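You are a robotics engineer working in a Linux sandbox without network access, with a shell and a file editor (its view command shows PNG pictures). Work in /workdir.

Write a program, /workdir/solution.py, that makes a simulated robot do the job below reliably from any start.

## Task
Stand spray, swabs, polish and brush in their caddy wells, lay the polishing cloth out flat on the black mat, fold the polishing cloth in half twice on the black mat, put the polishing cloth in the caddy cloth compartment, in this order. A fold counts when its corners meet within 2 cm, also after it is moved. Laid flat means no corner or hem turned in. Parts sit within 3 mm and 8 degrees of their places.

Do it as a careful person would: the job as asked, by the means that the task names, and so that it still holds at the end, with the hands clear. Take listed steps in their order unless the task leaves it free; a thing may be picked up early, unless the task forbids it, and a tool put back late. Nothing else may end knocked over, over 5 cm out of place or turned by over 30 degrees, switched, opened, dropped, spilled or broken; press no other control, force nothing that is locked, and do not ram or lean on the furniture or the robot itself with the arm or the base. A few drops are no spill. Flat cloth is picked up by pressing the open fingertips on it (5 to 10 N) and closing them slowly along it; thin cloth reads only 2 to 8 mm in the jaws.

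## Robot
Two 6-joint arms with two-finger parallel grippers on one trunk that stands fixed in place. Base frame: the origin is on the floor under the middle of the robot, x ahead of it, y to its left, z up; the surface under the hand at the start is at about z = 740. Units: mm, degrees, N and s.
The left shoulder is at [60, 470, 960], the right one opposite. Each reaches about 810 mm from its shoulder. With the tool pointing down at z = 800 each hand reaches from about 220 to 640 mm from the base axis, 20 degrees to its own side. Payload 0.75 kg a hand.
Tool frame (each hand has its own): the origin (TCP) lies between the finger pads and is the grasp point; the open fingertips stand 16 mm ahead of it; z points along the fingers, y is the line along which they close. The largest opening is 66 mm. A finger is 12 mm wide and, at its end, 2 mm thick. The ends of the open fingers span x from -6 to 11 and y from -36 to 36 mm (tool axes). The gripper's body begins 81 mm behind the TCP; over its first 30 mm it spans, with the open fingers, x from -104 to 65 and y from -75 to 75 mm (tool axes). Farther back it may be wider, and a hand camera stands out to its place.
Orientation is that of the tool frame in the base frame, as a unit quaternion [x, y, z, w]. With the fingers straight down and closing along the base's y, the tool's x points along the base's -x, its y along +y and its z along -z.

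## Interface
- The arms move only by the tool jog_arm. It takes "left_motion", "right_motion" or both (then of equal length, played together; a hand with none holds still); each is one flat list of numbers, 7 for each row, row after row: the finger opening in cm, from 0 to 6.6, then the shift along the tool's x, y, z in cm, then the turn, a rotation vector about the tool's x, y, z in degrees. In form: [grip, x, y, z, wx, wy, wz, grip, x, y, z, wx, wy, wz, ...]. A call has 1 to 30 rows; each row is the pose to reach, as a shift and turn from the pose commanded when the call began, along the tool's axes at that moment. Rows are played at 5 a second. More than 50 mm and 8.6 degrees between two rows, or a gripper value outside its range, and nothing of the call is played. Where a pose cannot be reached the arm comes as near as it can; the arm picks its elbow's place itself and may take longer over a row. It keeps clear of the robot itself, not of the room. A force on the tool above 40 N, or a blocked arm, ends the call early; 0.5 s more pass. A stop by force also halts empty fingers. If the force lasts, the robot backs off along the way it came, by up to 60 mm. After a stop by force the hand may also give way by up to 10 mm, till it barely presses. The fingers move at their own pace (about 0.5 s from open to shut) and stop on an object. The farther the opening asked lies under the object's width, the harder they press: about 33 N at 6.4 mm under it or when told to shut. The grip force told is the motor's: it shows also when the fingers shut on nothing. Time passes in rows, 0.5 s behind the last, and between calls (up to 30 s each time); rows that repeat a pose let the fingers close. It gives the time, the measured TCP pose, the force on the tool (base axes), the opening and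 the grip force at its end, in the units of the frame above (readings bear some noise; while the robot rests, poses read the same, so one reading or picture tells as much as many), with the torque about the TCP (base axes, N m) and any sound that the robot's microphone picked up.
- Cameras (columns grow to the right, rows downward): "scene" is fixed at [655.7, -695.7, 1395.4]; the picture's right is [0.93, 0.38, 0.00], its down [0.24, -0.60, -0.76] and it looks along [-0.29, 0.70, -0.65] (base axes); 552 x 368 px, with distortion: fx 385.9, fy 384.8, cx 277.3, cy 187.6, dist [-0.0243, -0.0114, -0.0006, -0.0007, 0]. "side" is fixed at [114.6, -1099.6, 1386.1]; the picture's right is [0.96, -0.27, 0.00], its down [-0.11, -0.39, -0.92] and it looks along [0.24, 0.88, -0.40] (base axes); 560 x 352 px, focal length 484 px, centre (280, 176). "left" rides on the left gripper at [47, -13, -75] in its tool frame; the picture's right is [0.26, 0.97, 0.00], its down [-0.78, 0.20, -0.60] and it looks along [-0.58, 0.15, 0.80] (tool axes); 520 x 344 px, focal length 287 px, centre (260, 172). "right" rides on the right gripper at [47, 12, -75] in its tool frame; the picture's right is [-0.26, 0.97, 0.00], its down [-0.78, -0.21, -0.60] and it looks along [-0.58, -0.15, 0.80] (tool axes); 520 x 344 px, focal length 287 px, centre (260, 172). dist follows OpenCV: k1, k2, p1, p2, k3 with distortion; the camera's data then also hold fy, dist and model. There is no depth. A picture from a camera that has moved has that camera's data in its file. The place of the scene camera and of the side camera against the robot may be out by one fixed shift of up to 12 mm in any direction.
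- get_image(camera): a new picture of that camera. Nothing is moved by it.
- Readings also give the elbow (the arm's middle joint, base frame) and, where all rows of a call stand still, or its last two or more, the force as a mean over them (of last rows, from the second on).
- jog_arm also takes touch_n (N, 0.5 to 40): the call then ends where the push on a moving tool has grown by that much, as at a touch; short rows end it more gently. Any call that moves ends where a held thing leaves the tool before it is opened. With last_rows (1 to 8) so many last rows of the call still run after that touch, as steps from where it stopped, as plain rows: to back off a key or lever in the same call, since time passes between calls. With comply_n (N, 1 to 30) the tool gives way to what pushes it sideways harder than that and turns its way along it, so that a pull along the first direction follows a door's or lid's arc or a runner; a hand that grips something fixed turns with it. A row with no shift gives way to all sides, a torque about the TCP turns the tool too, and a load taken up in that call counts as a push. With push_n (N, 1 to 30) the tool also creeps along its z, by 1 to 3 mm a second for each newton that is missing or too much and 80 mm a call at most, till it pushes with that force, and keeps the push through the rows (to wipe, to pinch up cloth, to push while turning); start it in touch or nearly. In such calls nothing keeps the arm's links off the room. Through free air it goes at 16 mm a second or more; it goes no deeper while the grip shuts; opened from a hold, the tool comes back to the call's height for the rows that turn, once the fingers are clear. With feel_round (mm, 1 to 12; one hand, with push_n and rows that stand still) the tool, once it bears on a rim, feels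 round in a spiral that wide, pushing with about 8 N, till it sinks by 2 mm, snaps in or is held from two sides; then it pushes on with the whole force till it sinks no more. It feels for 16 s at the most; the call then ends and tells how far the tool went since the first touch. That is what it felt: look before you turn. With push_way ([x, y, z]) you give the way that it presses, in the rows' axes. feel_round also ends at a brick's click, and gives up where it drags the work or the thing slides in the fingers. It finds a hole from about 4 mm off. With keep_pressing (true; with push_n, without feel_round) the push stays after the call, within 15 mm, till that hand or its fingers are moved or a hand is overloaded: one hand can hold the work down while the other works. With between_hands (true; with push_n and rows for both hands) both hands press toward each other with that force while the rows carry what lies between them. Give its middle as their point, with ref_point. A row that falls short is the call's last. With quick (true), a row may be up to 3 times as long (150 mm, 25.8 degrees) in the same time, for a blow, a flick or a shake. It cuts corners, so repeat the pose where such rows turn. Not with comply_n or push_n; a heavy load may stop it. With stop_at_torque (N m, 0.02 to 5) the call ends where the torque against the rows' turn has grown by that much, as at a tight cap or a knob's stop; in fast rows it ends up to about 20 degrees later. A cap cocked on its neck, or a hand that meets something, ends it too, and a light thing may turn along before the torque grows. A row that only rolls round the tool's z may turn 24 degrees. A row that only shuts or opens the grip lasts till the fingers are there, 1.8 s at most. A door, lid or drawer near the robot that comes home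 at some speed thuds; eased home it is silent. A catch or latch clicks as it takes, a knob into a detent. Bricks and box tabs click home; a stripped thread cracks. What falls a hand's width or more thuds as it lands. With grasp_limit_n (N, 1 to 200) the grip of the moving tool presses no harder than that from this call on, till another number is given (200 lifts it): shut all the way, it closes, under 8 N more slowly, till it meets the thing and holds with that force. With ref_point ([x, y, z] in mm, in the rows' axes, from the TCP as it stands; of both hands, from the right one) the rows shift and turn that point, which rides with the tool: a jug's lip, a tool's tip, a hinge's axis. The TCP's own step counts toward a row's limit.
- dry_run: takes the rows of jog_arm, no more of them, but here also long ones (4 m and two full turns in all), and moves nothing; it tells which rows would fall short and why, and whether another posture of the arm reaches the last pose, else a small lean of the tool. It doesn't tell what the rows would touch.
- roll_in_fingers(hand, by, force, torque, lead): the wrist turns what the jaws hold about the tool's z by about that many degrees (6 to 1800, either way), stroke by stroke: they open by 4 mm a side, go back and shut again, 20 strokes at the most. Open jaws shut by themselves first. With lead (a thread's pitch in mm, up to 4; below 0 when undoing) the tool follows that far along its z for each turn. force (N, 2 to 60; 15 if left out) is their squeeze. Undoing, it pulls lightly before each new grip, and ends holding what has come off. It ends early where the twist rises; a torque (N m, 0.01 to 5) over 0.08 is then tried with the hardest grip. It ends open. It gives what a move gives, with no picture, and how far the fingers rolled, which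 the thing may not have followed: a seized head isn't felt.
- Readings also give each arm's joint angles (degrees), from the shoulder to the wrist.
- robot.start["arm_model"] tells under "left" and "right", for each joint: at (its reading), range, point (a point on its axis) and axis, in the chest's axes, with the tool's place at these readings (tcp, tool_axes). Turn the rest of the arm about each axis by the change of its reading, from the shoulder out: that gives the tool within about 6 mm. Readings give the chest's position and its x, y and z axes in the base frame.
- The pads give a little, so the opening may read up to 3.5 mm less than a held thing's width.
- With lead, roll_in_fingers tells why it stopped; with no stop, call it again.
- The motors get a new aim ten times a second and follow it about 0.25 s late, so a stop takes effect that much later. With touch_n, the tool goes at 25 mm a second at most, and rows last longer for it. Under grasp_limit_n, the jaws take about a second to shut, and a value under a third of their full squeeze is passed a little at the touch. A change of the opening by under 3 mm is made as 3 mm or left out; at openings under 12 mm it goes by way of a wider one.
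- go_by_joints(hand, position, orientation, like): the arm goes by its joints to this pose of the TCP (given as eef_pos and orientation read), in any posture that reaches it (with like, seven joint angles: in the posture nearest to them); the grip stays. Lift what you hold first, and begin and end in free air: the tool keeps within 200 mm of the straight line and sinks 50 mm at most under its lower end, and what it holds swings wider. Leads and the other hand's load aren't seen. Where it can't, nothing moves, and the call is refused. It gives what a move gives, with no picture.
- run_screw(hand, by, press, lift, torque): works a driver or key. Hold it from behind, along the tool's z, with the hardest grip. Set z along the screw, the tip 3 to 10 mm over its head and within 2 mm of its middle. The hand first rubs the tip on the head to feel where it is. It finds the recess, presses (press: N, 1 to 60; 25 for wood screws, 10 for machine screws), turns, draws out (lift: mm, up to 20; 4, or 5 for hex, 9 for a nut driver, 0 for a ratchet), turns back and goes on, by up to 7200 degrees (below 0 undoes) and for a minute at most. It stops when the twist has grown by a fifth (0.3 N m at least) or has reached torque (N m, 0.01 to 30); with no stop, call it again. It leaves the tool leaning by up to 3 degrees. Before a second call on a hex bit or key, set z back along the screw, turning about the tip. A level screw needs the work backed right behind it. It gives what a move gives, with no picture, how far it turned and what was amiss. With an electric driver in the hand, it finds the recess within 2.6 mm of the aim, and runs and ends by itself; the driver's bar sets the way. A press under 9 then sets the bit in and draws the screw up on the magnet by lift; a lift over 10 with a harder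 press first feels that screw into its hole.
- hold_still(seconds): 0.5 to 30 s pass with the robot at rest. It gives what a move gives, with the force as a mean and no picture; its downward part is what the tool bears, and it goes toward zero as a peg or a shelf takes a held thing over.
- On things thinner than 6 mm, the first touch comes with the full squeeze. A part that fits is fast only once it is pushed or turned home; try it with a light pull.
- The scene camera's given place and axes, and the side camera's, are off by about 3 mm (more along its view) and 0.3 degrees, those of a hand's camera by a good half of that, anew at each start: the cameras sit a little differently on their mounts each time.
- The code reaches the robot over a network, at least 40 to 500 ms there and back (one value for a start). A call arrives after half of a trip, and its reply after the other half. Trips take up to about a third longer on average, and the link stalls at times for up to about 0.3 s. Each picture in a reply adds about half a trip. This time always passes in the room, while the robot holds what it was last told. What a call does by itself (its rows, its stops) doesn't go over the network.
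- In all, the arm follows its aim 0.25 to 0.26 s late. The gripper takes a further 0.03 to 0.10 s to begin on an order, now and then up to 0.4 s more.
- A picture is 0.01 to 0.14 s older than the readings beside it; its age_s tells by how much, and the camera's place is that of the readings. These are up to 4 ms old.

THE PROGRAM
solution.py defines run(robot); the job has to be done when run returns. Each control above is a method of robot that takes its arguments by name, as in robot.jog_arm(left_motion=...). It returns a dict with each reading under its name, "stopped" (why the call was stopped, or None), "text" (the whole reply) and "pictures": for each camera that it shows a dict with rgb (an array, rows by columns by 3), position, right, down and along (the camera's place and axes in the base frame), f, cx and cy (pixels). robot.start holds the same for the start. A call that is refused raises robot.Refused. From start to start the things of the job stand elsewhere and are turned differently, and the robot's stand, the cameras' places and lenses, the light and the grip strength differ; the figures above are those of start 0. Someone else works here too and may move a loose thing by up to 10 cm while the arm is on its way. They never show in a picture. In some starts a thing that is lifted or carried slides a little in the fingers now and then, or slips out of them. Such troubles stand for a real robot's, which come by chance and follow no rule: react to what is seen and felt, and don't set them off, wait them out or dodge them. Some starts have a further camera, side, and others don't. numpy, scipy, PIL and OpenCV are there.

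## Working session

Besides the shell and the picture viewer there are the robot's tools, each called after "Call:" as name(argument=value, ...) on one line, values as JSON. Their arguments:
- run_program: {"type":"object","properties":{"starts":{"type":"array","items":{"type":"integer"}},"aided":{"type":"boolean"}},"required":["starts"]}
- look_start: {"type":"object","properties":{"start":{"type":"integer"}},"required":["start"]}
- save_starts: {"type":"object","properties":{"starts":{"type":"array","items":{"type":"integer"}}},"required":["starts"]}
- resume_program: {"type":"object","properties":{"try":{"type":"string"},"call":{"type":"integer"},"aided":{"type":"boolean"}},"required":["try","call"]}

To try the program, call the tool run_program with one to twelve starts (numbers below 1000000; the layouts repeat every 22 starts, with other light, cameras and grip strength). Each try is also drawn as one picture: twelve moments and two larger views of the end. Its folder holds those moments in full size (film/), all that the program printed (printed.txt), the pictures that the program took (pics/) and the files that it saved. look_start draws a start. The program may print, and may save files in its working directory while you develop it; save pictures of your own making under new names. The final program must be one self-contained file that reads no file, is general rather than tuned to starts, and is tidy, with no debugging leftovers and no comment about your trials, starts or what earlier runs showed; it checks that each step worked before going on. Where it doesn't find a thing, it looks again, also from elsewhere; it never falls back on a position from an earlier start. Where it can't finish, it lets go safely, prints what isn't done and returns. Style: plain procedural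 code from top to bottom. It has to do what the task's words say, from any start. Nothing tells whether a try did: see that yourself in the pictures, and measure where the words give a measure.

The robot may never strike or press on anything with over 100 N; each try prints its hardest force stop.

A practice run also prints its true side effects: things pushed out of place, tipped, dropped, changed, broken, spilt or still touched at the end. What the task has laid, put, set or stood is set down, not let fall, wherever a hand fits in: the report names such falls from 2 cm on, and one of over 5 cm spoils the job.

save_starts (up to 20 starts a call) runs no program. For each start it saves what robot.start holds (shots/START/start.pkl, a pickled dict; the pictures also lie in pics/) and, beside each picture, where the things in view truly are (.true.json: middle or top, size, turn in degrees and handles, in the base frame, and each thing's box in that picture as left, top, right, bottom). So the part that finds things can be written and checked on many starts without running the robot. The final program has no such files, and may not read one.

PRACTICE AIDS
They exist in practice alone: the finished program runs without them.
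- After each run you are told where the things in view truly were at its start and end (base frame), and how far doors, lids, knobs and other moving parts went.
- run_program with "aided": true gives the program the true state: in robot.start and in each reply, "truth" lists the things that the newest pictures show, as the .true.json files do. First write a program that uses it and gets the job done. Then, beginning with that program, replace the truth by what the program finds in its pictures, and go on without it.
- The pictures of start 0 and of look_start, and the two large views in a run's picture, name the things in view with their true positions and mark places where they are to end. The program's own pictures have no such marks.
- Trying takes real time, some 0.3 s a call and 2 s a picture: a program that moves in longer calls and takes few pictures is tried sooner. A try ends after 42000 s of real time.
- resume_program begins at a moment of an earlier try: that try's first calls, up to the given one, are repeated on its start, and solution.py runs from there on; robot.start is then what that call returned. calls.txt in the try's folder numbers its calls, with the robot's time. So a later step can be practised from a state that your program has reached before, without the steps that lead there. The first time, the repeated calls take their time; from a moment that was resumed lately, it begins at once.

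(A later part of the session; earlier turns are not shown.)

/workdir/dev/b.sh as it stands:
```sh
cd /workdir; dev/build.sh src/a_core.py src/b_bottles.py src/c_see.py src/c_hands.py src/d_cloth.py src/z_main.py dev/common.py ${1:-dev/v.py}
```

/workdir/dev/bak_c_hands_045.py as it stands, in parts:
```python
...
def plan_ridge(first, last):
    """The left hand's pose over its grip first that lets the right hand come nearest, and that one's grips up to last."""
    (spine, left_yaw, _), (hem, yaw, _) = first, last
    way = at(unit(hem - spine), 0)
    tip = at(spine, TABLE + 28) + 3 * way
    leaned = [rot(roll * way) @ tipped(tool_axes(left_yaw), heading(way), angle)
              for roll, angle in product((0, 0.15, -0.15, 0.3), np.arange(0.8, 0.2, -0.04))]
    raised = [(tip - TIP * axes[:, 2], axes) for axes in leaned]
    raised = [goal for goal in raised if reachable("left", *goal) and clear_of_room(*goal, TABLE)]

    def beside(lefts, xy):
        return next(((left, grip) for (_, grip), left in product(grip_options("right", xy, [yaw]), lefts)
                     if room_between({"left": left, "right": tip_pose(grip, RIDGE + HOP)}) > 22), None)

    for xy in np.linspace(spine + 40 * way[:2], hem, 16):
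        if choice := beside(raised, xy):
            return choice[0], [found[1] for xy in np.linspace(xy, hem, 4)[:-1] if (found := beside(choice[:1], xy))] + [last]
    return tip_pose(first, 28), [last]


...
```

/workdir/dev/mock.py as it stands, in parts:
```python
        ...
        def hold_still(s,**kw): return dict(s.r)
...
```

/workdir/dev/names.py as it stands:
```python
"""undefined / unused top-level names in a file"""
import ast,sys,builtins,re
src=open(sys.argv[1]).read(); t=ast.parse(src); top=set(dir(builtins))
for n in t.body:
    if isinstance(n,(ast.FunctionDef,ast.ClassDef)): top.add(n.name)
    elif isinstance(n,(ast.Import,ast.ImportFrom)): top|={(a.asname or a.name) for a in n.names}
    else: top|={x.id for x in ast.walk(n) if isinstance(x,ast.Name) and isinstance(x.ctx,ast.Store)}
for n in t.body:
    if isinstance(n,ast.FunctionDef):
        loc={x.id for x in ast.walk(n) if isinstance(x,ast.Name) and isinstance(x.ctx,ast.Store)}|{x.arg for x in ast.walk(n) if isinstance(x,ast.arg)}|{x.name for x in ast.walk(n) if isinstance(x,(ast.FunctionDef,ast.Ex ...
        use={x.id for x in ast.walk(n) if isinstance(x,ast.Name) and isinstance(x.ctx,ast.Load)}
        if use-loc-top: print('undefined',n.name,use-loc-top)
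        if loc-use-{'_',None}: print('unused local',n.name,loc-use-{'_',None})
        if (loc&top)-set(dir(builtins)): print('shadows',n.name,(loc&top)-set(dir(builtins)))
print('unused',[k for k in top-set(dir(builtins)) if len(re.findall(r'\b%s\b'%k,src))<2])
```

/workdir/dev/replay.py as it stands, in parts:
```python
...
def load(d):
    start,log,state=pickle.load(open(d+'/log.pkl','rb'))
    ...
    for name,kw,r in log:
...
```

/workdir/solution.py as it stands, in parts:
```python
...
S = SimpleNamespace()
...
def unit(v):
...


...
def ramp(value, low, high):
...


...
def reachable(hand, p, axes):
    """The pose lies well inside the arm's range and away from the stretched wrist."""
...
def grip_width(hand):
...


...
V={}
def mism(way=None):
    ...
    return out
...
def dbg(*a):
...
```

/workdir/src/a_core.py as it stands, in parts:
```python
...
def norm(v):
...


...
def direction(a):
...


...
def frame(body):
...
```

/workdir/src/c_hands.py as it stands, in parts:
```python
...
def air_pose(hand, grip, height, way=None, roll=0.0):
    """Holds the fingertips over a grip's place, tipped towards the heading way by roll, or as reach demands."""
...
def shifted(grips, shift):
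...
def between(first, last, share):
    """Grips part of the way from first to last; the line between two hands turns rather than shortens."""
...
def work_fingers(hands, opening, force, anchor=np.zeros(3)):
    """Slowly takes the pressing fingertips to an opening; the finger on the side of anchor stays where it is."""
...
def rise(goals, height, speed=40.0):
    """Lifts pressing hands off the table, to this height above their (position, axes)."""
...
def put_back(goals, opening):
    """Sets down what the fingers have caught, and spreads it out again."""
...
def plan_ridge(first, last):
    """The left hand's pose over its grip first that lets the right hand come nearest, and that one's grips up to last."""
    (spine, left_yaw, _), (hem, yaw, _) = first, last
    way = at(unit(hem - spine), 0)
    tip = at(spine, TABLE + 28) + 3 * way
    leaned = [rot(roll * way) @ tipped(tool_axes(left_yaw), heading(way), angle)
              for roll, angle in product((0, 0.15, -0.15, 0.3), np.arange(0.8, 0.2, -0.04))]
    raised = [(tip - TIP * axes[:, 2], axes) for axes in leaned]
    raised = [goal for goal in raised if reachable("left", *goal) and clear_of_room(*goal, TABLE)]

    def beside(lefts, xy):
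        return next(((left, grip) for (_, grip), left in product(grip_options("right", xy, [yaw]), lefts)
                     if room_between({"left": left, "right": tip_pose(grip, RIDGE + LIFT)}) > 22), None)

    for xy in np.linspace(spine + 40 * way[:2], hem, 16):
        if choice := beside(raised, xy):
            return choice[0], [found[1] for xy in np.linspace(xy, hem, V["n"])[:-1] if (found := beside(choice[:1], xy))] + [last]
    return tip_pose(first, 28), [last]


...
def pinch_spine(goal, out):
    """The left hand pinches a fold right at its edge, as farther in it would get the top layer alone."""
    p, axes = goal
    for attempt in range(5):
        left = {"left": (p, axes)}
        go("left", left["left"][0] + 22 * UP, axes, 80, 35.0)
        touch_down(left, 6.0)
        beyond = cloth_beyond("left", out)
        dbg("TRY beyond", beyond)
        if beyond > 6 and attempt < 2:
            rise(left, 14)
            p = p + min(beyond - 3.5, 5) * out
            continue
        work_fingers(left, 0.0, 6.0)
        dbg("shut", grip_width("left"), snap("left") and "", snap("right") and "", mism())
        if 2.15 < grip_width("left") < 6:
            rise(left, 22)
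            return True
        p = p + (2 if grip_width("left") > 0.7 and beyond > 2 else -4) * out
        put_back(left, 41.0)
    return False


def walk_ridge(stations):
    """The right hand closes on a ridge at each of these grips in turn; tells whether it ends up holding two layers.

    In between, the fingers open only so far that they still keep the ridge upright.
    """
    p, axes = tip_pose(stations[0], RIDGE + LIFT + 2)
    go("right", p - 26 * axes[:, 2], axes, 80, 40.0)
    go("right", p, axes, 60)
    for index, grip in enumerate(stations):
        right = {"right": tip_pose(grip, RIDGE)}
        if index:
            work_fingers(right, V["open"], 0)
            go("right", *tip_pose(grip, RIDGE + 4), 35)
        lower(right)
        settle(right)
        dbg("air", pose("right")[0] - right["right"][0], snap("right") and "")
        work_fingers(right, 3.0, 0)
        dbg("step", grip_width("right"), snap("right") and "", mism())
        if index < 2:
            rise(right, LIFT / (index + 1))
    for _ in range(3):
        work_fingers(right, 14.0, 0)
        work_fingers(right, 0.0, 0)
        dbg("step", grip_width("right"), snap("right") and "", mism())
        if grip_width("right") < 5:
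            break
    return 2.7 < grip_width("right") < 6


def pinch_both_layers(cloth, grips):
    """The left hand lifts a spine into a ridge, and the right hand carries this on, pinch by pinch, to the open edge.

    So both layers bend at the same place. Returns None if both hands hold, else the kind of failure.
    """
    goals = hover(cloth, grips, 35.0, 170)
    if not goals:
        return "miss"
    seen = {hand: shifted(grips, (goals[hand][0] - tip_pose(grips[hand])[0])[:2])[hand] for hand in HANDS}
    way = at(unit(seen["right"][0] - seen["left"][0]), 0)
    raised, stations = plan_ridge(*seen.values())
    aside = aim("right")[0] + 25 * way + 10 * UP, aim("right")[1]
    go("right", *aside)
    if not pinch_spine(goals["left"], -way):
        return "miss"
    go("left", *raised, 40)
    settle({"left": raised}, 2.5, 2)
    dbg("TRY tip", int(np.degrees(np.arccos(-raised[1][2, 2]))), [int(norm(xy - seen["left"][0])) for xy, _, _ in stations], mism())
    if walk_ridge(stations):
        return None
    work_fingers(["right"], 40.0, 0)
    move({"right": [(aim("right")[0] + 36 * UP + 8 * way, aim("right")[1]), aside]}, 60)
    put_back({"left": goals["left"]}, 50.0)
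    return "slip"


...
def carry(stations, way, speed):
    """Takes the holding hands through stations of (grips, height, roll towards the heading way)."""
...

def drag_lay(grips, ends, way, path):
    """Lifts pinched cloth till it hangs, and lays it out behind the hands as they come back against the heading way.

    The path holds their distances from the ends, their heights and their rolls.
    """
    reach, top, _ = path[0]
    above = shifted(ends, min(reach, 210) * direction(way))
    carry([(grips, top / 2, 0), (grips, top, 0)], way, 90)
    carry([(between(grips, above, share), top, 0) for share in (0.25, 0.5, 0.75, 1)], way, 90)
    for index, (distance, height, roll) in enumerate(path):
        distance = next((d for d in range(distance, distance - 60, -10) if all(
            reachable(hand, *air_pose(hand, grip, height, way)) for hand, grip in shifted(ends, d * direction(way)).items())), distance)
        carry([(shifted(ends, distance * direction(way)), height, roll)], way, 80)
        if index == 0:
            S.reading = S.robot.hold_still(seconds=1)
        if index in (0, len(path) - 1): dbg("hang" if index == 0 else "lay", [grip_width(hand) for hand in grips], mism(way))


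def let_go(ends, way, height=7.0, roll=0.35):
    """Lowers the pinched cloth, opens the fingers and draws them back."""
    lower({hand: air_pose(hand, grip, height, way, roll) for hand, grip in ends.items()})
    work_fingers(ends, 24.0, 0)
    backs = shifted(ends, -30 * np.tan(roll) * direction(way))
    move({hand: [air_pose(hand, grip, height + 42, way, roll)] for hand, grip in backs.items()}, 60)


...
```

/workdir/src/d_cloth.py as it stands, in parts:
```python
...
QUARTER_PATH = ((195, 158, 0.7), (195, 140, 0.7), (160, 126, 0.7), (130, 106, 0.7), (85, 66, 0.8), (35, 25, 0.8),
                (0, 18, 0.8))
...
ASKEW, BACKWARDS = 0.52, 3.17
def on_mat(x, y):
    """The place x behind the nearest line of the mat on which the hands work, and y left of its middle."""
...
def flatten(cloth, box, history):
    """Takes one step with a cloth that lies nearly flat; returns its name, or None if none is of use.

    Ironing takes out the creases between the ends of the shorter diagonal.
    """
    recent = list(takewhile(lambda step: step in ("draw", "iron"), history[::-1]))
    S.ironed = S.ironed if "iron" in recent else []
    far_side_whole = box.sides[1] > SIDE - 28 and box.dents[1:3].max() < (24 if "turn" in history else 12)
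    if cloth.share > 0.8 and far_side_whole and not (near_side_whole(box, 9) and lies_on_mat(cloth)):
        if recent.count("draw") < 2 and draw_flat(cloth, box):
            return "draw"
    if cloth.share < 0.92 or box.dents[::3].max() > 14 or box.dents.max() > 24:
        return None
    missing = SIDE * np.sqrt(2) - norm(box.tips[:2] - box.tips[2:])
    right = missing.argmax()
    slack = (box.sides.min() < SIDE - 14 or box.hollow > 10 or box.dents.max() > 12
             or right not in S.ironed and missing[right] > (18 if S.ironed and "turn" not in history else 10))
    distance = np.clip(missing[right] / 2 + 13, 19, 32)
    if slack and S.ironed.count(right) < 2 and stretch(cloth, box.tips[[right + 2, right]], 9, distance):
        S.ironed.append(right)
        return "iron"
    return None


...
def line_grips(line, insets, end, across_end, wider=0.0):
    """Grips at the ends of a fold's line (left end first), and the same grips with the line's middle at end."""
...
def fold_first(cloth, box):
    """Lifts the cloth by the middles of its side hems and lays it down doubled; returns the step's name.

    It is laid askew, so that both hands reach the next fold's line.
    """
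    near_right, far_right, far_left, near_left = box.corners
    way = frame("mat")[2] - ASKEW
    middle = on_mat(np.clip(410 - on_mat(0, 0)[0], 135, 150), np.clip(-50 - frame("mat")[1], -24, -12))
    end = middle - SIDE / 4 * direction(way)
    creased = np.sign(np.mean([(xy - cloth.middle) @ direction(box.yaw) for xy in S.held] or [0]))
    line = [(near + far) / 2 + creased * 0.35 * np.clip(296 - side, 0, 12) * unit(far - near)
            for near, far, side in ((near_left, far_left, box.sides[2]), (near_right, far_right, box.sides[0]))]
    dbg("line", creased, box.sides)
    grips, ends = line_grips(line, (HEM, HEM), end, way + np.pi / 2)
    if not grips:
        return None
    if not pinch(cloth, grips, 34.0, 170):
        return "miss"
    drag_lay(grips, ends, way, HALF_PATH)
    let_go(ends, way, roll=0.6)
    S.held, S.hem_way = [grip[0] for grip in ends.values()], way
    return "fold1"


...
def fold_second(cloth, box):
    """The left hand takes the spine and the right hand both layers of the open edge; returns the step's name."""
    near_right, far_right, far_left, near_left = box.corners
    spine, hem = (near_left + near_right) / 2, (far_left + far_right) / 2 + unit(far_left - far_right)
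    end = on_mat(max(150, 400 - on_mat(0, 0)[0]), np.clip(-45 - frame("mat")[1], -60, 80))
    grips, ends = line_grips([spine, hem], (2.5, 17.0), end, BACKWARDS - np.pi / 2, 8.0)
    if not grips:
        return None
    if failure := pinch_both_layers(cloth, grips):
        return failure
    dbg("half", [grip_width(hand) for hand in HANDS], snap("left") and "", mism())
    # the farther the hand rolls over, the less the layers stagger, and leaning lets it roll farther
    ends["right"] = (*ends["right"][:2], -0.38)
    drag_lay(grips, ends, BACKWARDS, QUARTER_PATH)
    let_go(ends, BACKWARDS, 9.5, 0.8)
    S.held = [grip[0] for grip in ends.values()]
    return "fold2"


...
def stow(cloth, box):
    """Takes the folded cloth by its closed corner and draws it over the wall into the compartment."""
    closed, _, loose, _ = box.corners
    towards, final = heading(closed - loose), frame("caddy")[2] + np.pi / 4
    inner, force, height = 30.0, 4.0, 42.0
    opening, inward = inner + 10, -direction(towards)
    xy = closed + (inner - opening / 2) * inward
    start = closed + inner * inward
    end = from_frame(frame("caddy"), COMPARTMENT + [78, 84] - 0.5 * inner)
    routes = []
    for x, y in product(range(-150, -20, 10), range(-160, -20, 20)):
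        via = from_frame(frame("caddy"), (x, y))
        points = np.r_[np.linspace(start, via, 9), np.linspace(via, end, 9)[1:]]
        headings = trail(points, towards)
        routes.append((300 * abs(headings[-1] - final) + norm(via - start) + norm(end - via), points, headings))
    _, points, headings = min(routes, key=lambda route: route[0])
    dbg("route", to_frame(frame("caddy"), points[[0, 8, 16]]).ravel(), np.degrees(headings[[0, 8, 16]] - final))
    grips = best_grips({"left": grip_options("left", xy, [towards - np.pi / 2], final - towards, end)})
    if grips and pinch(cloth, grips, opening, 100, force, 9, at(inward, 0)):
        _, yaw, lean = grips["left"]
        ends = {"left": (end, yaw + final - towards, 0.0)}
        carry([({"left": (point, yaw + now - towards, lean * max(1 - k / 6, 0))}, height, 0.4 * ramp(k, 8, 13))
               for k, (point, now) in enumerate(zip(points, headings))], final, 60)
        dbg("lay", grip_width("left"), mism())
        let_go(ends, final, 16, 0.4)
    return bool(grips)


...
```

```bash
cd /workdir && for f in a_core b_bottles c_see c_hands d_cloth z_main; do cp src/$f.py dev/bak_${f}_047.py; done
cat > dev/t_plan.py <<'EOF'
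import sys,pickle,numpy as np,glob,json
G={'dbg':lambda *a:0,'V':dict(n=4)}; exec(''.join(open(f'src/{n}.py').read() for n in ('a_core','c_see','c_hands','d_cloth')),G); globals().update(G)
for run in ('047_start844','046_start796','046_start795','047_start852'):
  st,_=pickle.load(open(sorted(glob.glob(f'runs/{run}/cp_*.pkl'))[-1],'rb')); vars(S).update(st); print(run,np.round(frame('mat'),2))
  for askew,x,y in ((0.52,135,-24),(0.52,135,-31),(0.42,125,-28),(0.62,145,-31),(0.75,150,-34)):
    way=frame('mat')[2]-askew; middle=on_mat(x,y)
    spine,hem=middle-72*direction(way),middle+76*direction(way)
    end = on_mat(max(150, 400 - on_mat(0, 0)[0]), np.clip(-45 - frame("mat")[1], -60, 80))
    grips, ends = line_grips([spine, hem], (2.5, 17.0), end, BACKWARDS - np.pi / 2, 8.0)
    if not grips: print('  ',askew,x,y,None); continue
    raised,stations=plan_ridge(*grips.values())
    print('  ',askew,x,y,spine.round(),hem.round(),'leans',[int(np.degrees(g[2])) for g in grips.values()],'tip',int(np.degrees(np.arccos(-raised[1][2,2]))),[(int(norm(xy-grips['left'][0])),int(np.degrees(l))) for xy,_,l in stations])
EOF
python3 dev/t_plan.py; grep -h "TRY tip" runs/047_start844/dbg.txt runs/044_start382/dbg.txt| cut -c1-100; grep -h "SEE fold1" runs/047_start844/dbg.txt runs/047_start852/dbg.txt runs/047_start836/dbg.txt | cut -d'|' -f2
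```

```text
047_start844 [ 4.93e+02  2.03e+00 -5.00e-02]
   0.52 135 -24 [351.  20.] [476. -59.] leans [24, 0] tip 36 [(57, -24), (81, -12), (104, 0), (128, 0)]
   0.52 135 -31 [351.  13.] [476. -66.] leans [24, 0] tip 36 [(51, -28), (77, -16), (102, 0), (128, 0)]
   0.42 125 -28 [337.  11.] [470. -56.] leans [24, 0] tip 37 [(57, -24), (81, -8), (104, 0), (128, 0)]
   0.62 145 -31 [365.  19.] [481. -73.] leans [24, 0] tip 37 [(45, -28), (73, -12), (100, 0), (128, 0)]
   0.75 150 -34 [376.  23.] [480. -83.] leans [24, 0] tip 39 [(39, -28), (69, -8), (98, 0), (128, 0)]
046_start796 [ 4.8472e+02 -1.0860e+01  1.2000e-01]
   0.52 135 -24 [342. -16.] [478. -74.] leans [28, 0] tip 41 [(45, -28), (73, -12), (100, 0), (128, 0)]
   0.52 135 -31 [343. -23.] [479. -81.] leans [28, 0] tip 41 [(45, -28), (73, -12), (100, 0), (128, 0)]
   0.42 125 -28 [330. -28.] [471. -72.] leans [28, 0] tip 37 [(51, -28), (77, -12), (102, 0), (128, 0)]
   0.62 145 -31 [356. -15.] [485. -86.] leans [24, -4] tip 41 [(45, -28), (73, -12), (100, 0), (128, -4)]
   0.75 150 -34 [366.  -9.] [485. -97.] leans [24, 0] tip 44 [(39, -28), (69, -12), (98, 0), (128, 0)]
046_start795 [ 5.0407e+02 -3.1000e+01  8.0000e-02]
   0.52 135 -24 [361. -30.] [495. -94.] leans [28, 0] tip 43 [(39, -28), (69, -12), (98, 0), (128, 0)]
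   0.52 135 -31 [362. -37.] [ 495. -101.] leans [28, 0] tip 43 [(39, -28), (69, -12), (98, 0), (128, 0)]
   0.42 125 -28 [349. -42.] [488. -91.] leans [28, 0] tip 41 [(39, -28), (69, -8), (98, 0), (128, 0)]
   0.62 145 -31 [375. -30.] [ 502. -107.] leans [28, 0] tip 44 [(39, -28), (69, -12), (98, 0), (128, 0)]
   0.75 150 -34 [386. -25.] [ 501. -117.] leans [24, -4] tip 44 [(39, -28), (69, -12), (98, 0), (128, -4)]
047_start852 [ 5.0617e+02 -4.6230e+01  6.0000e-02]
   0.52 135 -24 [363. -43.] [ 496. -109.] leans [24, 0] tip 43 [(39, -28), (69, -4), (98, 0), (128, 0)]
   0.52 135 -31 [364. -50.] [ 496. -116.] leans [24, 0] tip 43 [(39, -28), (69, -4), (98, 0), (128, 0)]
   0.42 125 -28 [351. -55.] [ 489. -106.] leans [24, 0] tip 41 [(39, -28), (69, -8), (98, 0), (128, 0)]
   0.62 145 -31 [377. -43.] [ 503. -122.] leans [24, 0] tip 46 [(39, -20), (69, 0), (98, 0), (128, 0)]
   0.75 150 -34 [388. -39.] [ 502. -132.] leans [24, 0] tip 46 [(39, -20), (69, 0), (98, 0), (128, 0)]
[446 t708] TRY tip 36 [69, 83, 98, 112, 127] D2,3,287,289,288,289 top37
[316 t439] TRY tip 36 [67, 86, 104, 123] D4,3,288,289,287,291 top38
 -32.23 [-86.7 -16.2] ([[545, 74, 741], [382, -174, 743], [377, -173, 741], [541, 76, 741]], 0.51, 751.0)
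 -23.92 [-84.7  -7.7] ([[547, 45, 742], [421, -224, 741], [409, -222, 742], [543, 43, 741]], 0.51, 755.0)
 -31.93 [-78.7  -6.8] ([[541, 7, 742], [382, -242, 745], [377, -241, 741], [539, 9, 741]], 0.52, 751.0)
```

```bash
cd /workdir && python3 - <<'EOF'
import re
def sub(path,a,b):
    s=open(path).read(); assert s.count(a)==1,(path,a,s.count(a)); open(path,'w').write(s.replace(a,b))
H,D='src/c_hands.py','src/d_cloth.py'
sub(H,'np.linspace(xy, hem, V["n"])','np.linspace(xy, hem, 4)')
sub(H,'work_fingers(right, V["open"], 0)','work_fingers(right, 23.0, 0)')
sub(H,'''    """The left hand pinches a fold right at its edge, as farther in it would get the top layer alone."""
''','''    """The left hand pinches a fold right at its edge, as farther in it would get the top layer alone.

    Returns how far from the goal it has taken hold, or None.
    """
''')
sub(H,'''        if beyond > 6 and attempt < 2:
            rise(left, 14)
            p = p + min(beyond - 3.5, 5) * out
''','''        if beyond > 6.6 and attempt < 2:
            rise(left, 14)
            p = p + (4 - attempt) * out
''')
sub(H,'''            rise(left, 22)
            return True
''','''            rise(left, 22)
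            return p - goal[0]
''')
sub(H,'''        put_back(left, 41.0)
    return False
''','''        put_back(left, 41.0)
    return None
''')
sub(H,'''    if not pinch_spine(goals["left"], -way):
        return "miss"
''','''    shift = pinch_spine(goals["left"], -way)
    if shift is None:
        return "miss"
    raised = raised[0] + shift, raised[1]
''')
s=open(H).read(); i=s.index('def drag_lay'); j=s.index('def let_go')
s=s[:i]+'''def lay(ends, way, path):
    """Brings the hands back to their ends against the heading way; the path holds their distances, heights and rolls."""
    def in_reach(distance, height):
        return all(reachable(hand, *air_pose(hand, grip, height, way))
                   for hand, grip in shifted(ends, distance * direction(way)).items())

    for distance, height, roll in path:
        distance = next((nearer for nearer in range(distance, distance - 60, -10) if in_reach(nearer, height)), distance)
        carry([(shifted(ends, distance * direction(way)), height, roll)], way, 80)
        if distance == 0: dbg("lay", [grip_width(hand) for hand in ends], mism(way))


def drag_lay(grips, ends, way, path):
    """Lifts pinched cloth till it hangs at the start of a path, and lays it out behind the hands along that path."""
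    reach, top, _ = path[0]
    above = shifted(ends, min(reach, 210) * direction(way))
    carry([(grips, top / 2, 0), (grips, top, 0)], way, 90)
    carry([(between(grips, above, share), top, 0) for share in (0.25, 0.5, 0.75, 1)], way, 90)
    lay(ends, way, path[:1])
    S.reading = S.robot.hold_still(seconds=1)
    dbg("hang", [grip_width(hand) for hand in grips], mism(way))
    lay(ends, way, path[1:])


'''+s[j:]; open(H,'w').write(s)
sub(D,'''    way = frame("mat")[2] - ASKEW
    middle = on_mat(np.clip(410 - on_mat(0, 0)[0], 135, 150), np.clip(-50 - frame("mat")[1], -24, -12))
''','''    far_left = ramp(frame("mat")[1], -50, 0)
    way = frame("mat")[2] - ASKEW - 0.2 * far_left
    middle = on_mat(np.clip(410 - on_mat(0, 0)[0], 135 + 15 * far_left, 150), -12 - 24 * far_left)
'''.replace('far_left','aside'))
sub(D,'''    spine, hem = (near_left + near_right) / 2, (far_left + far_right) / 2 + unit(far_left - far_right)
''','''    left = unit(near_left - near_right)
    spine, hem = (near_left + near_right) / 2 + V["dl"] * left, (far_left + far_right) / 2 + left
''')
sub(D,'(2.5, 17.0)','(1.8, 17.0)')
sub(D,'''    # the farther the hand rolls over, the less the layers stagger, and leaning lets it roll farther
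    ends["right"] = (*ends["right"][:2], -0.38)
    drag_lay(grips, ends, BACKWARDS, QUARTER_PATH)
''','''    if V["early"]: ends["right"] = (*ends["right"][:2], -0.38)
    drag_lay(grips, ends, BACKWARDS, QUARTER_PATH[:4])
    # the farther the hand rolls over, the less the layers stagger, and leaning lets it roll farther
    ends["right"] = (*ends["right"][:2], -0.38)
    lay(ends, BACKWARDS, QUARTER_PATH[4:])
''')
sub(D,'missing[right] / 2 + 13, 19, 32','missing[right] / 2 + 14, 20, 32')
sub(D,'''        carry([({"left": (point, yaw + now - towards, lean * max(1 - k / 6, 0))}, height, 0.4 * ramp(k, 8, 13))
               for k, (point, now) in enumerate(zip(points, headings))], final, 60)
        dbg("lay", grip_width("left"), mism())
''','''        stations = [({"left": (point, yaw + now - towards, lean * ramp(k, 6, 0))},
                     height - V["low"] * ramp(k, 7, 9), 0.4 * ramp(k, 8, 13))
                    for k, (point, now) in enumerate(zip(points, headings))]
        dbg("drag", -1, mism(towards + 0.75 * np.pi))
        for a, b in ((0, 4), (4, 7), (7, 9), (9, 11), (11, 13), (13, 15), (15, 17)):
            carry(stations[a:b], final, 60)
            dbg("drag", b - 1, mism(headings[b - 1] + 0.75 * np.pi))
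''')
EOF
cat > dev/v.py <<'EOF'
STARTS=[866,862,861,874,858,860,863,864,867,869,872,878]
def variant(k):
    V.update(steps=14,dl=[0,3][k%2],early=[0,0,1][k//2%3],low=[0,12,12,0][k%4])
    dbg('variant',V)
def stop_here(history,cloth,box):
    return len(_LOG)>640
EOF
python3 -c "print([s%22 for s in [866,862,861,874,858,860,863,864,867,869,872,878]])"; sh dev/b.sh; python3 dev/names.py solution.py | head; timeout 550 python dev/t_mock.py 866 862 2>&1 | tail -12 | cut -c1-200
```

```text
[8, 4, 3, 16, 0, 2, 5, 6, 9, 11, 14, 20]
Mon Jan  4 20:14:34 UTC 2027
shadows from_frame {'frame'}
shadows to_frame {'frame'}
shadows forward {'lower'}
shadows inverse {'lower'}
shadows finger_free {'outline'}
shadows project {'local'}
shadows strongest_step {'rise'}
shadows fit_box {'local'}
unused local stop_here {'a'}
unused local stop_here {'cloth', 'box', 'history'}
   laid 360 [309, 29, -66, 0] [456, -205, 133, 0]
   draw   stretch True   laid 205 [480, 117, -93, 0] [465, -167, 86, 0]
   laid 195 [367, 21, -43, 24] [462, -68, -43, 0]
   stow True  route [ -83.9 -337.2  -80.   -40.    63.    29. ] [ 4.4 40.6  0.4]
   t 378 calls 244 cpu 5
== 862
   pull
   laid 360 [309, 29, -65, 0] [456, -206, 133, 0]
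   draw   stretch True   laid 205 [454, 102, -82, 0] [490, -180, 97, 0]
   laid 195 [355, -6, -32, 24] [466, -76, -32, 0]
   stow True  route [ -74.8 -323.8  -70.   -40.    63.    29. ] [-5.6 38.7  2. ]
   t 386 calls 249 cpu 6
```

Call:
run_program(starts=[866,862,861,874,858,860,863,864,867,869,872,878], aided=true)

```text
start 866: the program ran to its end; ended at 717 s after 578 calls; force stops 0; side effects: none; picture: runs/048_start866/film.png
truly, at the start (base frame, mm): spray bottle middle [331.0, 79.0, 791.0], turned 134.0 degrees; swab tube middle [369.0, 365.0, 781.0], turned -70.0 degrees; polish bottle middle [374.0, 301.0, 777.0], turned 165.0 degrees; lens brush middle [312.0, 407.0, 780.0], turned -84.0 degrees; polishing cloth middle [509.0, -42.0, 755.0], its own corners [[483.0, 60.0, 743.0], [514.0, -13.0, 741.0], [611.0, -158.0, 741.0], [397.0, -59.0, 743.0]], 33% lying open; black mat top [491.0, -1.0, 740.0], turned -93.0 degrees; caddy cloth compartment top [509.0, 304.0, 744.0], turned -93.0 degrees; disc care caddy middle [512.0, 344.0, 753.0], turned -93.0 degrees
truly, at the end (base frame, mm): spray bottle middle [592.0, 440.0, 795.0], turned -174.0 degrees; swab tube middle [543.0, 442.0, 785.0], turned -9.0 degrees; polish bottle middle [495.0, 445.0, 781.0], turned -170.0 degrees; lens brush middle [450.0, 448.0, 784.0], turned -75.0 degrees; polishing cloth middle [513.0, 319.0, 748.0], its own corners [[434.0, 252.0, 746.0], [438.0, 263.0, 754.0], [430.0, 265.0, 750.0], [431.0, 258.0, 751.0]], 27% lying open; black mat top [491.0, -1.0, 740.0], turned -93.0 degrees; caddy cloth compartment top [510.0, 304.0, 744.0], turned -94.0 degrees; disc care caddy middle [512.0, 344.0, 753.0], turned -94.0 degrees

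start 862: the program ran to its end; ended at 774 s after 658 calls; force stops 0; side effects: none; picture: runs/048_start862/film.png
truly, at the start (base frame, mm): spray bottle middle [294.0, 294.0, 791.0], turned 152.0 degrees; swab tube middle [308.0, 6.0, 781.0], turned 15.0 degrees; polish bottle middle [260.0, 459.0, 777.0], turned 154.0 degrees; lens brush middle [265.0, 347.0, 780.0], turned -115.0 degrees; polishing cloth middle [503.0, -26.0, 754.0], its own corners [[482.0, 83.0, 741.0], [496.0, -14.0, 742.0], [603.0, -148.0, 741.0], [393.0, -39.0, 743.0]], 34% lying open; black mat top [486.0, -12.0, 740.0], turned -83.0 degrees; caddy cloth compartment top [449.0, 292.0, 744.0], turned -83.0 degrees; disc care caddy middle [444.0, 331.0, 753.0], turned -83.0 degrees
truly, at the end (base frame, mm): spray bottle middle [506.0, 439.0, 795.0], turned -165.0 degrees; swab tube middle [457.0, 433.0, 785.0], turned 83.0 degrees; polish bottle middle [409.0, 427.0, 781.0], turned 162.0 degrees; lens brush middle [364.0, 421.0, 784.0], turned -77.0 degrees; polishing cloth middle [376.0, -63.0, 745.0], its own corners [[324.0, -141.0, 742.0], [341.0, -153.0, 743.0], [308.0, -144.0, 743.0], [309.0, -135.0, 742.0]], 28% lying open; black mat top [486.0, -12.0, 740.0], turned -83.0 degrees; caddy cloth compartment top [449.0, 291.0, 744.0], turned -83.0 degrees; disc care caddy middle [445.0, 331.0, 753.0], turned -83.0 degrees

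start 861: the program ran to its end; ended at 818 s after 603 calls; force stops 0; side effects: none; picture: runs/048_start861/film.png
truly, at the start (base frame, mm): spray bottle middle [476.0, 131.0, 791.0], turned -110.0 degrees; swab tube middle [308.0, 480.0, 781.0], turned 131.0 degrees; polish bottle middle [293.0, 324.0, 777.0], turned -52.0 degrees; lens brush middle [290.0, 372.0, 780.0], turned -68.0 degrees; polishing cloth middle [533.0, -57.0, 752.0], its own corners [[483.0, 46.0, 741.0], [538.0, -20.0, 741.0], [672.0, -137.0, 741.0], [425.0, -104.0, 743.0]], 38% lying open; black mat top [498.0, -31.0, 740.0], turned -85.0 degrees; caddy cloth compartment top [474.0, 273.0, 744.0], turned -85.0 degrees; disc care caddy middle [471.0, 312.0, 753.0], turned -85.0 degrees
truly, at the end (base frame, mm): spray bottle middle [536.0, 417.0, 795.0], turned -68.0 degrees; swab tube middle [488.0, 414.0, 785.0], turned 132.0 degrees; polish bottle middle [440.0, 409.0, 781.0], turned 39.0 degrees; lens brush middle [395.0, 406.0, 784.0], turned -42.0 degrees; polishing cloth middle [486.0, 286.0, 748.0], its own corners [[429.0, 201.0, 746.0], [425.0, 209.0, 753.0], [419.0, 212.0, 748.0], [425.0, 207.0, 748.0]], 26% lying open; black mat top [498.0, -31.0, 740.0], turned -85.0 degrees; caddy cloth compartment top [474.0, 273.0, 744.0], turned -86.0 degrees; disc care caddy middle [471.0, 312.0, 753.0], turned -86.0 degrees

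start 874: the program ran to its end; ended at 788 s after 610 calls; force stops 0; side effects: none; picture: runs/048_start874/film.png
truly, at the start (base frame, mm): spray bottle middle [330.0, 233.0, 791.0], turned 69.0 degrees; swab tube middle [329.0, 68.0, 781.0], turned -58.0 degrees; polish bottle middle [317.0, 324.0, 777.0], turned 139.0 degrees; lens brush middle [268.0, 302.0, 780.0], turned -93.0 degrees; polishing cloth middle [500.0, -26.0, 756.0], its own corners [[456.0, 73.0, 741.0], [500.0, -6.0, 741.0], [612.0, -134.0, 741.0], [393.0, -34.0, 741.0]], 33% lying open; black mat top [504.0, -48.0, 740.0], turned -87.0 degrees; caddy cloth compartment top [487.0, 257.0, 744.0], turned -87.0 degrees; disc care caddy middle [485.0, 297.0, 753.0], turned -87.0 degrees
truly, at the end (base frame, mm): spray bottle middle [552.0, 400.0, 795.0], turned 113.0 degrees; swab tube middle [504.0, 398.0, 785.0], turned 2.0 degrees; polish bottle middle [456.0, 395.0, 781.0], turned 128.0 degrees; lens brush middle [411.0, 392.0, 784.0], turned -50.0 degrees; polishing cloth middle [504.0, 269.0, 748.0], its own corners [[450.0, 183.0, 746.0], [447.0, 191.0, 749.0], [436.0, 196.0, 748.0], [442.0, 189.0, 747.0]], 26% lying open; black mat top [504.0, -48.0, 740.0], turned -87.0 degrees; caddy cloth compartment top [487.0, 257.0, 744.0], turned -87.0 degrees; disc care caddy middle [485.0, 297.0, 753.0], turned -87.0 degrees

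start 858: the program ran to its end; ended at 801 s after 578 calls; force stops 0; side effects: none; picture: runs/048_start858/film.png
truly, at the start (base frame, mm): spray bottle middle [293.0, 143.0, 791.0], turned 93.0 degrees; swab tube middle [340.0, 249.0, 781.0], turned -36.0 degrees; polish bottle middle [308.0, 427.0, 777.0], turned 44.0 degrees; lens brush middle [363.0, 410.0, 780.0], turned -122.0 degrees; polishing cloth middle [544.0, -66.0, 756.0], its own corners [[564.0, 45.0, 741.0], [556.0, -48.0, 741.0], [621.0, -171.0, 745.0], [433.0, -35.0, 741.0]], 31% lying open; black mat top [479.0, -76.0, 740.0], turned -93.0 degrees; caddy cloth compartment top [495.0, 229.0, 744.0], turned -93.0 degrees; disc care caddy middle [497.0, 269.0, 753.0], turned -93.0 degrees
truly, at the end (base frame, mm): spray bottle middle [576.0, 364.0, 795.0], turned 144.0 degrees; swab tube middle [528.0, 367.0, 785.0], turned -1.0 degrees; polish bottle middle [480.0, 370.0, 781.0], turned 50.0 degrees; lens brush middle [435.0, 372.0, 784.0], turned -114.0 degrees; polishing cloth middle [516.0, 239.0, 748.0], its own corners [[451.0, 163.0, 746.0], [457.0, 164.0, 755.0], [443.0, 171.0, 750.0], [447.0, 163.0, 747.0]], 26% lying open; black mat top [479.0, -76.0, 740.0], turned -93.0 degrees; caddy cloth compartment top [496.0, 229.0, 744.0], turned -93.0 degrees; disc care caddy middle [498.0, 268.0, 753.0], turned -93.0 degrees

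start 860: the program ran to its end; ended at 841 s after 643 calls; force stops 0; side effects: none; picture: runs/048_start860/film.png
truly, at the start (base frame, mm): spray bottle middle [320.0, 141.0, 791.0], turned 13.0 degrees; swab tube middle [345.0, 429.0, 781.0], turned -164.0 degrees; polish bottle middle [362.0, 231.0, 777.0], turned -114.0 degrees; lens brush middle [348.0, 370.0, 780.0], turned -121.0 degrees; polishing cloth middle [557.0, -151.0, 754.0], its own corners [[552.0, -34.0, 741.0], [571.0, -123.0, 742.0], [655.0, -274.0, 741.0], [438.0, -162.0, 741.0]], 34% lying open; black mat top [496.0, -123.0, 740.0], turned -96.0 degrees; caddy cloth compartment top [527.0, 181.0, 744.0], turned -96.0 degrees; disc care caddy middle [531.0, 220.0, 753.0], turned -96.0 degrees
truly, at the end (base frame, mm): spray bottle middle [614.0, 311.0, 795.0], turned 52.0 degrees; swab tube middle [565.0, 317.0, 785.0], turned -109.0 degrees; polish bottle middle [518.0, 322.0, 781.0], turned -82.0 degrees; lens brush middle [473.0, 326.0, 784.0], turned -107.0 degrees; polishing cloth middle [539.0, 189.0, 749.0], its own corners [[467.0, 119.0, 745.0], [467.0, 127.0, 755.0], [460.0, 131.0, 751.0], [461.0, 128.0, 745.0]], 27% lying open; black mat top [496.0, -123.0, 740.0], turned -96.0 degrees; caddy cloth compartment top [527.0, 180.0, 744.0], turned -96.0 degrees; disc care caddy middle [531.0, 220.0, 753.0], turned -96.0 degrees

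start 863: the program ran to its end; ended at 746 s after 603 calls; force stops 0; side effects: none; picture: runs/048_start863/film.png
truly, at the start (base frame, mm): spray bottle middle [334.0, 16.0, 791.0], turned 15.0 degrees; swab tube middle [288.0, 275.0, 781.0], turned -70.0 degrees; polish bottle middle [366.0, 105.0, 777.0], turned 125.0 degrees; lens brush middle [316.0, 476.0, 780.0], turned -75.0 degrees; polishing cloth middle [453.0, -148.0, 754.0], its own corners [[407.0, -35.0, 741.0], [458.0, -112.0, 741.0], [595.0, -231.0, 741.0], [347.0, -209.0, 741.0]], 36% lying open; black mat top [413.0, -41.0, 740.0], turned -92.0 degrees; caddy cloth compartment top [422.0, 264.0, 744.0], turned -92.0 degrees; disc care caddy middle [424.0, 304.0, 753.0], turned -92.0 degrees
truly, at the end (base frame, mm): spray bottle middle [501.0, 401.0, 795.0], turned 73.0 degrees; swab tube middle [451.0, 402.0, 785.0], turned -33.0 degrees; polish bottle middle [403.0, 403.0, 781.0], turned 172.0 degrees; lens brush middle [358.0, 405.0, 784.0], turned -78.0 degrees; polishing cloth middle [449.0, 263.0, 750.0], its own corners [[396.0, 178.0, 745.0], [400.0, 187.0, 754.0], [388.0, 187.0, 751.0], [387.0, 183.0, 750.0]], 25% lying open; black mat top [413.0, -41.0, 740.0], turned -92.0 degrees; caddy cloth compartment top [423.0, 264.0, 744.0], turned -92.0 degrees; disc care caddy middle [424.0, 303.0, 753.0], turned -92.0 degrees

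start 864: the program ran to its end; ended at 884 s after 570 calls; force stops 0; side effects: none; picture: runs/048_start864/film.png
truly, at the start (base frame, mm): spray bottle middle [367.0, 272.0, 791.0], turned 123.0 degrees; swab tube middle [382.0, -24.0, 781.0], turned 102.0 degrees; polish bottle middle [323.0, 417.0, 777.0], turned 171.0 degrees; lens brush middle [326.0, 362.0, 780.0], turned -81.0 degrees; polishing cloth middle [568.0, -113.0, 754.0], its own corners [[542.0, -11.0, 741.0], [581.0, -83.0, 741.0], [677.0, -224.0, 741.0], [455.0, -142.0, 741.0]], 35% lying open; black mat top [498.0, -100.0, 740.0], turned -94.0 degrees; caddy cloth compartment top [517.0, 205.0, 744.0], turned -94.0 degrees; disc care caddy middle [519.0, 244.0, 753.0], turned -94.0 degrees
truly, at the end (base frame, mm): spray bottle middle [600.0, 338.0, 795.0], turned 154.0 degrees; swab tube middle [550.0, 341.0, 785.0], turned 154.0 degrees; polish bottle middle [503.0, 345.0, 781.0], turned -128.0 degrees; lens brush middle [458.0, 348.0, 784.0], turned -62.0 degrees; polishing cloth middle [531.0, 218.0, 749.0], its own corners [[460.0, 145.0, 746.0], [462.0, 150.0, 754.0], [456.0, 153.0, 750.0], [456.0, 150.0, 748.0]], 26% lying open; black mat top [498.0, -100.0, 740.0], turned -94.0 degrees; caddy cloth compartment top [517.0, 204.0, 744.0], turned -94.0 degrees; disc care caddy middle [520.0, 244.0, 753.0], turned -94.0 degrees

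start 867: the program ran to its end; ended at 634 s after 554 calls; force stops 0; side effects: none; picture: runs/048_start867/film.png
truly, at the start (base frame, mm): spray bottle middle [327.0, 120.0, 791.0], turned 142.0 degrees; swab tube middle [288.0, 260.0, 781.0], turned 54.0 degrees; polish bottle middle [360.0, 430.0, 777.0], turned 46.0 degrees; lens brush middle [336.0, 306.0, 780.0], turned -128.0 degrees; polishing cloth middle [576.0, -143.0, 752.0], its own corners [[578.0, -27.0, 741.0], [567.0, -126.0, 741.0], [633.0, -312.0, 741.0], [455.0, -129.0, 741.0]], 40% lying open; black mat top [474.0, -100.0, 740.0], turned -93.0 degrees; caddy cloth compartment top [488.0, 205.0, 744.0], turned -93.0 degrees; disc care caddy middle [490.0, 244.0, 753.0], turned -93.0 degrees
truly, at the end (base frame, mm): spray bottle middle [570.0, 340.0, 795.0], turned -168.0 degrees; swab tube middle [520.0, 343.0, 785.0], turned 42.0 degrees; polish bottle middle [472.0, 346.0, 781.0], turned 51.0 degrees; lens brush middle [427.0, 347.0, 784.0], turned -100.0 degrees; polishing cloth middle [494.0, 214.0, 750.0], its own corners [[422.0, 140.0, 746.0], [424.0, 155.0, 757.0], [415.0, 159.0, 749.0], [417.0, 147.0, 746.0]], 27% lying open; black mat top [474.0, -100.0, 740.0], turned -93.0 degrees; caddy cloth compartment top [489.0, 205.0, 744.0], turned -93.0 degrees; disc care caddy middle [490.0, 244.0, 753.0], turned -93.0 degrees

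start 869: the program ran to its end; ended at 819 s after 582 calls; force stops 0; side effects: none; picture: runs/048_start869/film.png
truly, at the start (base frame, mm): spray bottle middle [332.0, 174.0, 791.0], turned 32.0 degrees; swab tube middle [333.0, 430.0, 781.0], turned -113.0 degrees; polish bottle middle [333.0, 301.0, 777.0], turned -166.0 degrees; lens brush middle [298.0, 376.0, 780.0], turned -84.0 degrees; polishing cloth middle [520.0, -191.0, 753.0], its own corners [[526.0, -79.0, 741.0], [533.0, -176.0, 741.0], [574.0, -352.0, 741.0], [392.0, -190.0, 741.0]], 37% lying open; black mat top [471.0, -85.0, 740.0], turned -93.0 degrees; caddy cloth compartment top [489.0, 220.0, 744.0], turned -93.0 degrees; disc care caddy middle [491.0, 260.0, 753.0], turned -93.0 degrees
truly, at the end (base frame, mm): spray bottle middle [573.0, 354.0, 795.0], turned 76.0 degrees; swab tube middle [522.0, 357.0, 785.0], turned -145.0 degrees; polish bottle middle [474.0, 360.0, 781.0], turned -136.0 degrees; lens brush middle [429.0, 363.0, 784.0], turned -62.0 degrees; polishing cloth middle [503.0, 228.0, 748.0], its own corners [[435.0, 151.0, 745.0], [436.0, 159.0, 753.0], [431.0, 159.0, 748.0], [433.0, 155.0, 747.0]], 26% lying open; black mat top [471.0, -85.0, 740.0], turned -93.0 degrees; caddy cloth compartment top [490.0, 220.0, 744.0], turned -93.0 degrees; disc care caddy middle [492.0, 260.0, 753.0], turned -93.0 degrees

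start 872: the program ran to its end; ended at 878 s after 684 calls; force stops 0; side effects: none; picture: runs/048_start872/film.png
truly, at the start (base frame, mm): spray bottle middle [458.0, 37.0, 791.0], turned -168.0 degrees; swab tube middle [355.0, 422.0, 781.0], turned -36.0 degrees; polish bottle middle [343.0, 216.0, 777.0], turned -129.0 degrees; lens brush middle [317.0, 331.0, 780.0], turned -63.0 degrees; polishing cloth middle [592.0, -88.0, 756.0], its own corners [[531.0, 4.0, 741.0], [587.0, -75.0, 741.0], [705.0, -201.0, 741.0], [523.0, -101.0, 741.0]], 32% lying open; black mat top [483.0, -109.0, 740.0], turned -93.0 degrees; caddy cloth compartment top [501.0, 196.0, 744.0], turned -93.0 degrees; disc care caddy middle [503.0, 235.0, 753.0], turned -93.0 degrees
truly, at the end (base frame, mm): spray bottle middle [583.0, 330.0, 795.0], turned -125.0 degrees; swab tube middle [534.0, 333.0, 785.0], turned -30.0 degrees; polish bottle middle [485.0, 336.0, 781.0], turned -91.0 degrees; lens brush middle [441.0, 339.0, 784.0], turned -37.0 degrees; polishing cloth middle [440.0, -95.0, 744.0], its own corners [[314.0, -228.0, 741.0], [330.0, 57.0, 743.0], [543.0, 29.0, 741.0], [558.0, -256.0, 741.0]], 87% lying open; black mat top [483.0, -109.0, 740.0], turned -93.0 degrees; caddy cloth compartment top [501.0, 196.0, 744.0], turned -93.0 degrees; disc care caddy middle [503.0, 235.0, 753.0], turned -93.0 degrees

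start 878: the program ran to its end; ended at 830 s after 697 calls; force stops 0; side effects: none; picture: runs/048_start878/film.png
truly, at the start (base frame, mm): spray bottle middle [323.0, 125.0, 791.0], turned -116.0 degrees; swab tube middle [433.0, 430.0, 781.0], turned 98.0 degrees; polish bottle middle [324.0, 452.0, 777.0], turned -38.0 degrees; lens brush middle [312.0, 247.0, 780.0], turned -62.0 degrees; polishing cloth middle [507.0, -162.0, 754.0], its own corners [[504.0, -54.0, 741.0], [522.0, -134.0, 741.0], [581.0, -305.0, 741.0], [434.0, -156.0, 741.0]], 34% lying open; black mat top [488.0, -94.0, 740.0], turned -92.0 degrees; caddy cloth compartment top [501.0, 211.0, 744.0], turned -92.0 degrees; disc care caddy middle [502.0, 251.0, 753.0], turned -92.0 degrees
truly, at the end (base frame, mm): spray bottle middle [581.0, 347.0, 795.0], turned -65.0 degrees; swab tube middle [531.0, 349.0, 785.0], turned 100.0 degrees; polish bottle middle [483.0, 352.0, 781.0], turned -36.0 degrees; lens brush middle [438.0, 353.0, 784.0], turned -21.0 degrees; polishing cloth middle [384.0, -51.0, 744.0], its own corners [[345.0, -142.0, 743.0], [337.0, -137.0, 750.0], [329.0, -137.0, 746.0], [337.0, -140.0, 743.0]], 27% lying open; black mat top [488.0, -94.0, 740.0], turned -92.0 degrees; caddy cloth compartment top [501.0, 211.0, 744.0], turned -92.0 degrees; disc care caddy middle [502.0, 251.0, 753.0], turned -92.0 degrees
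```

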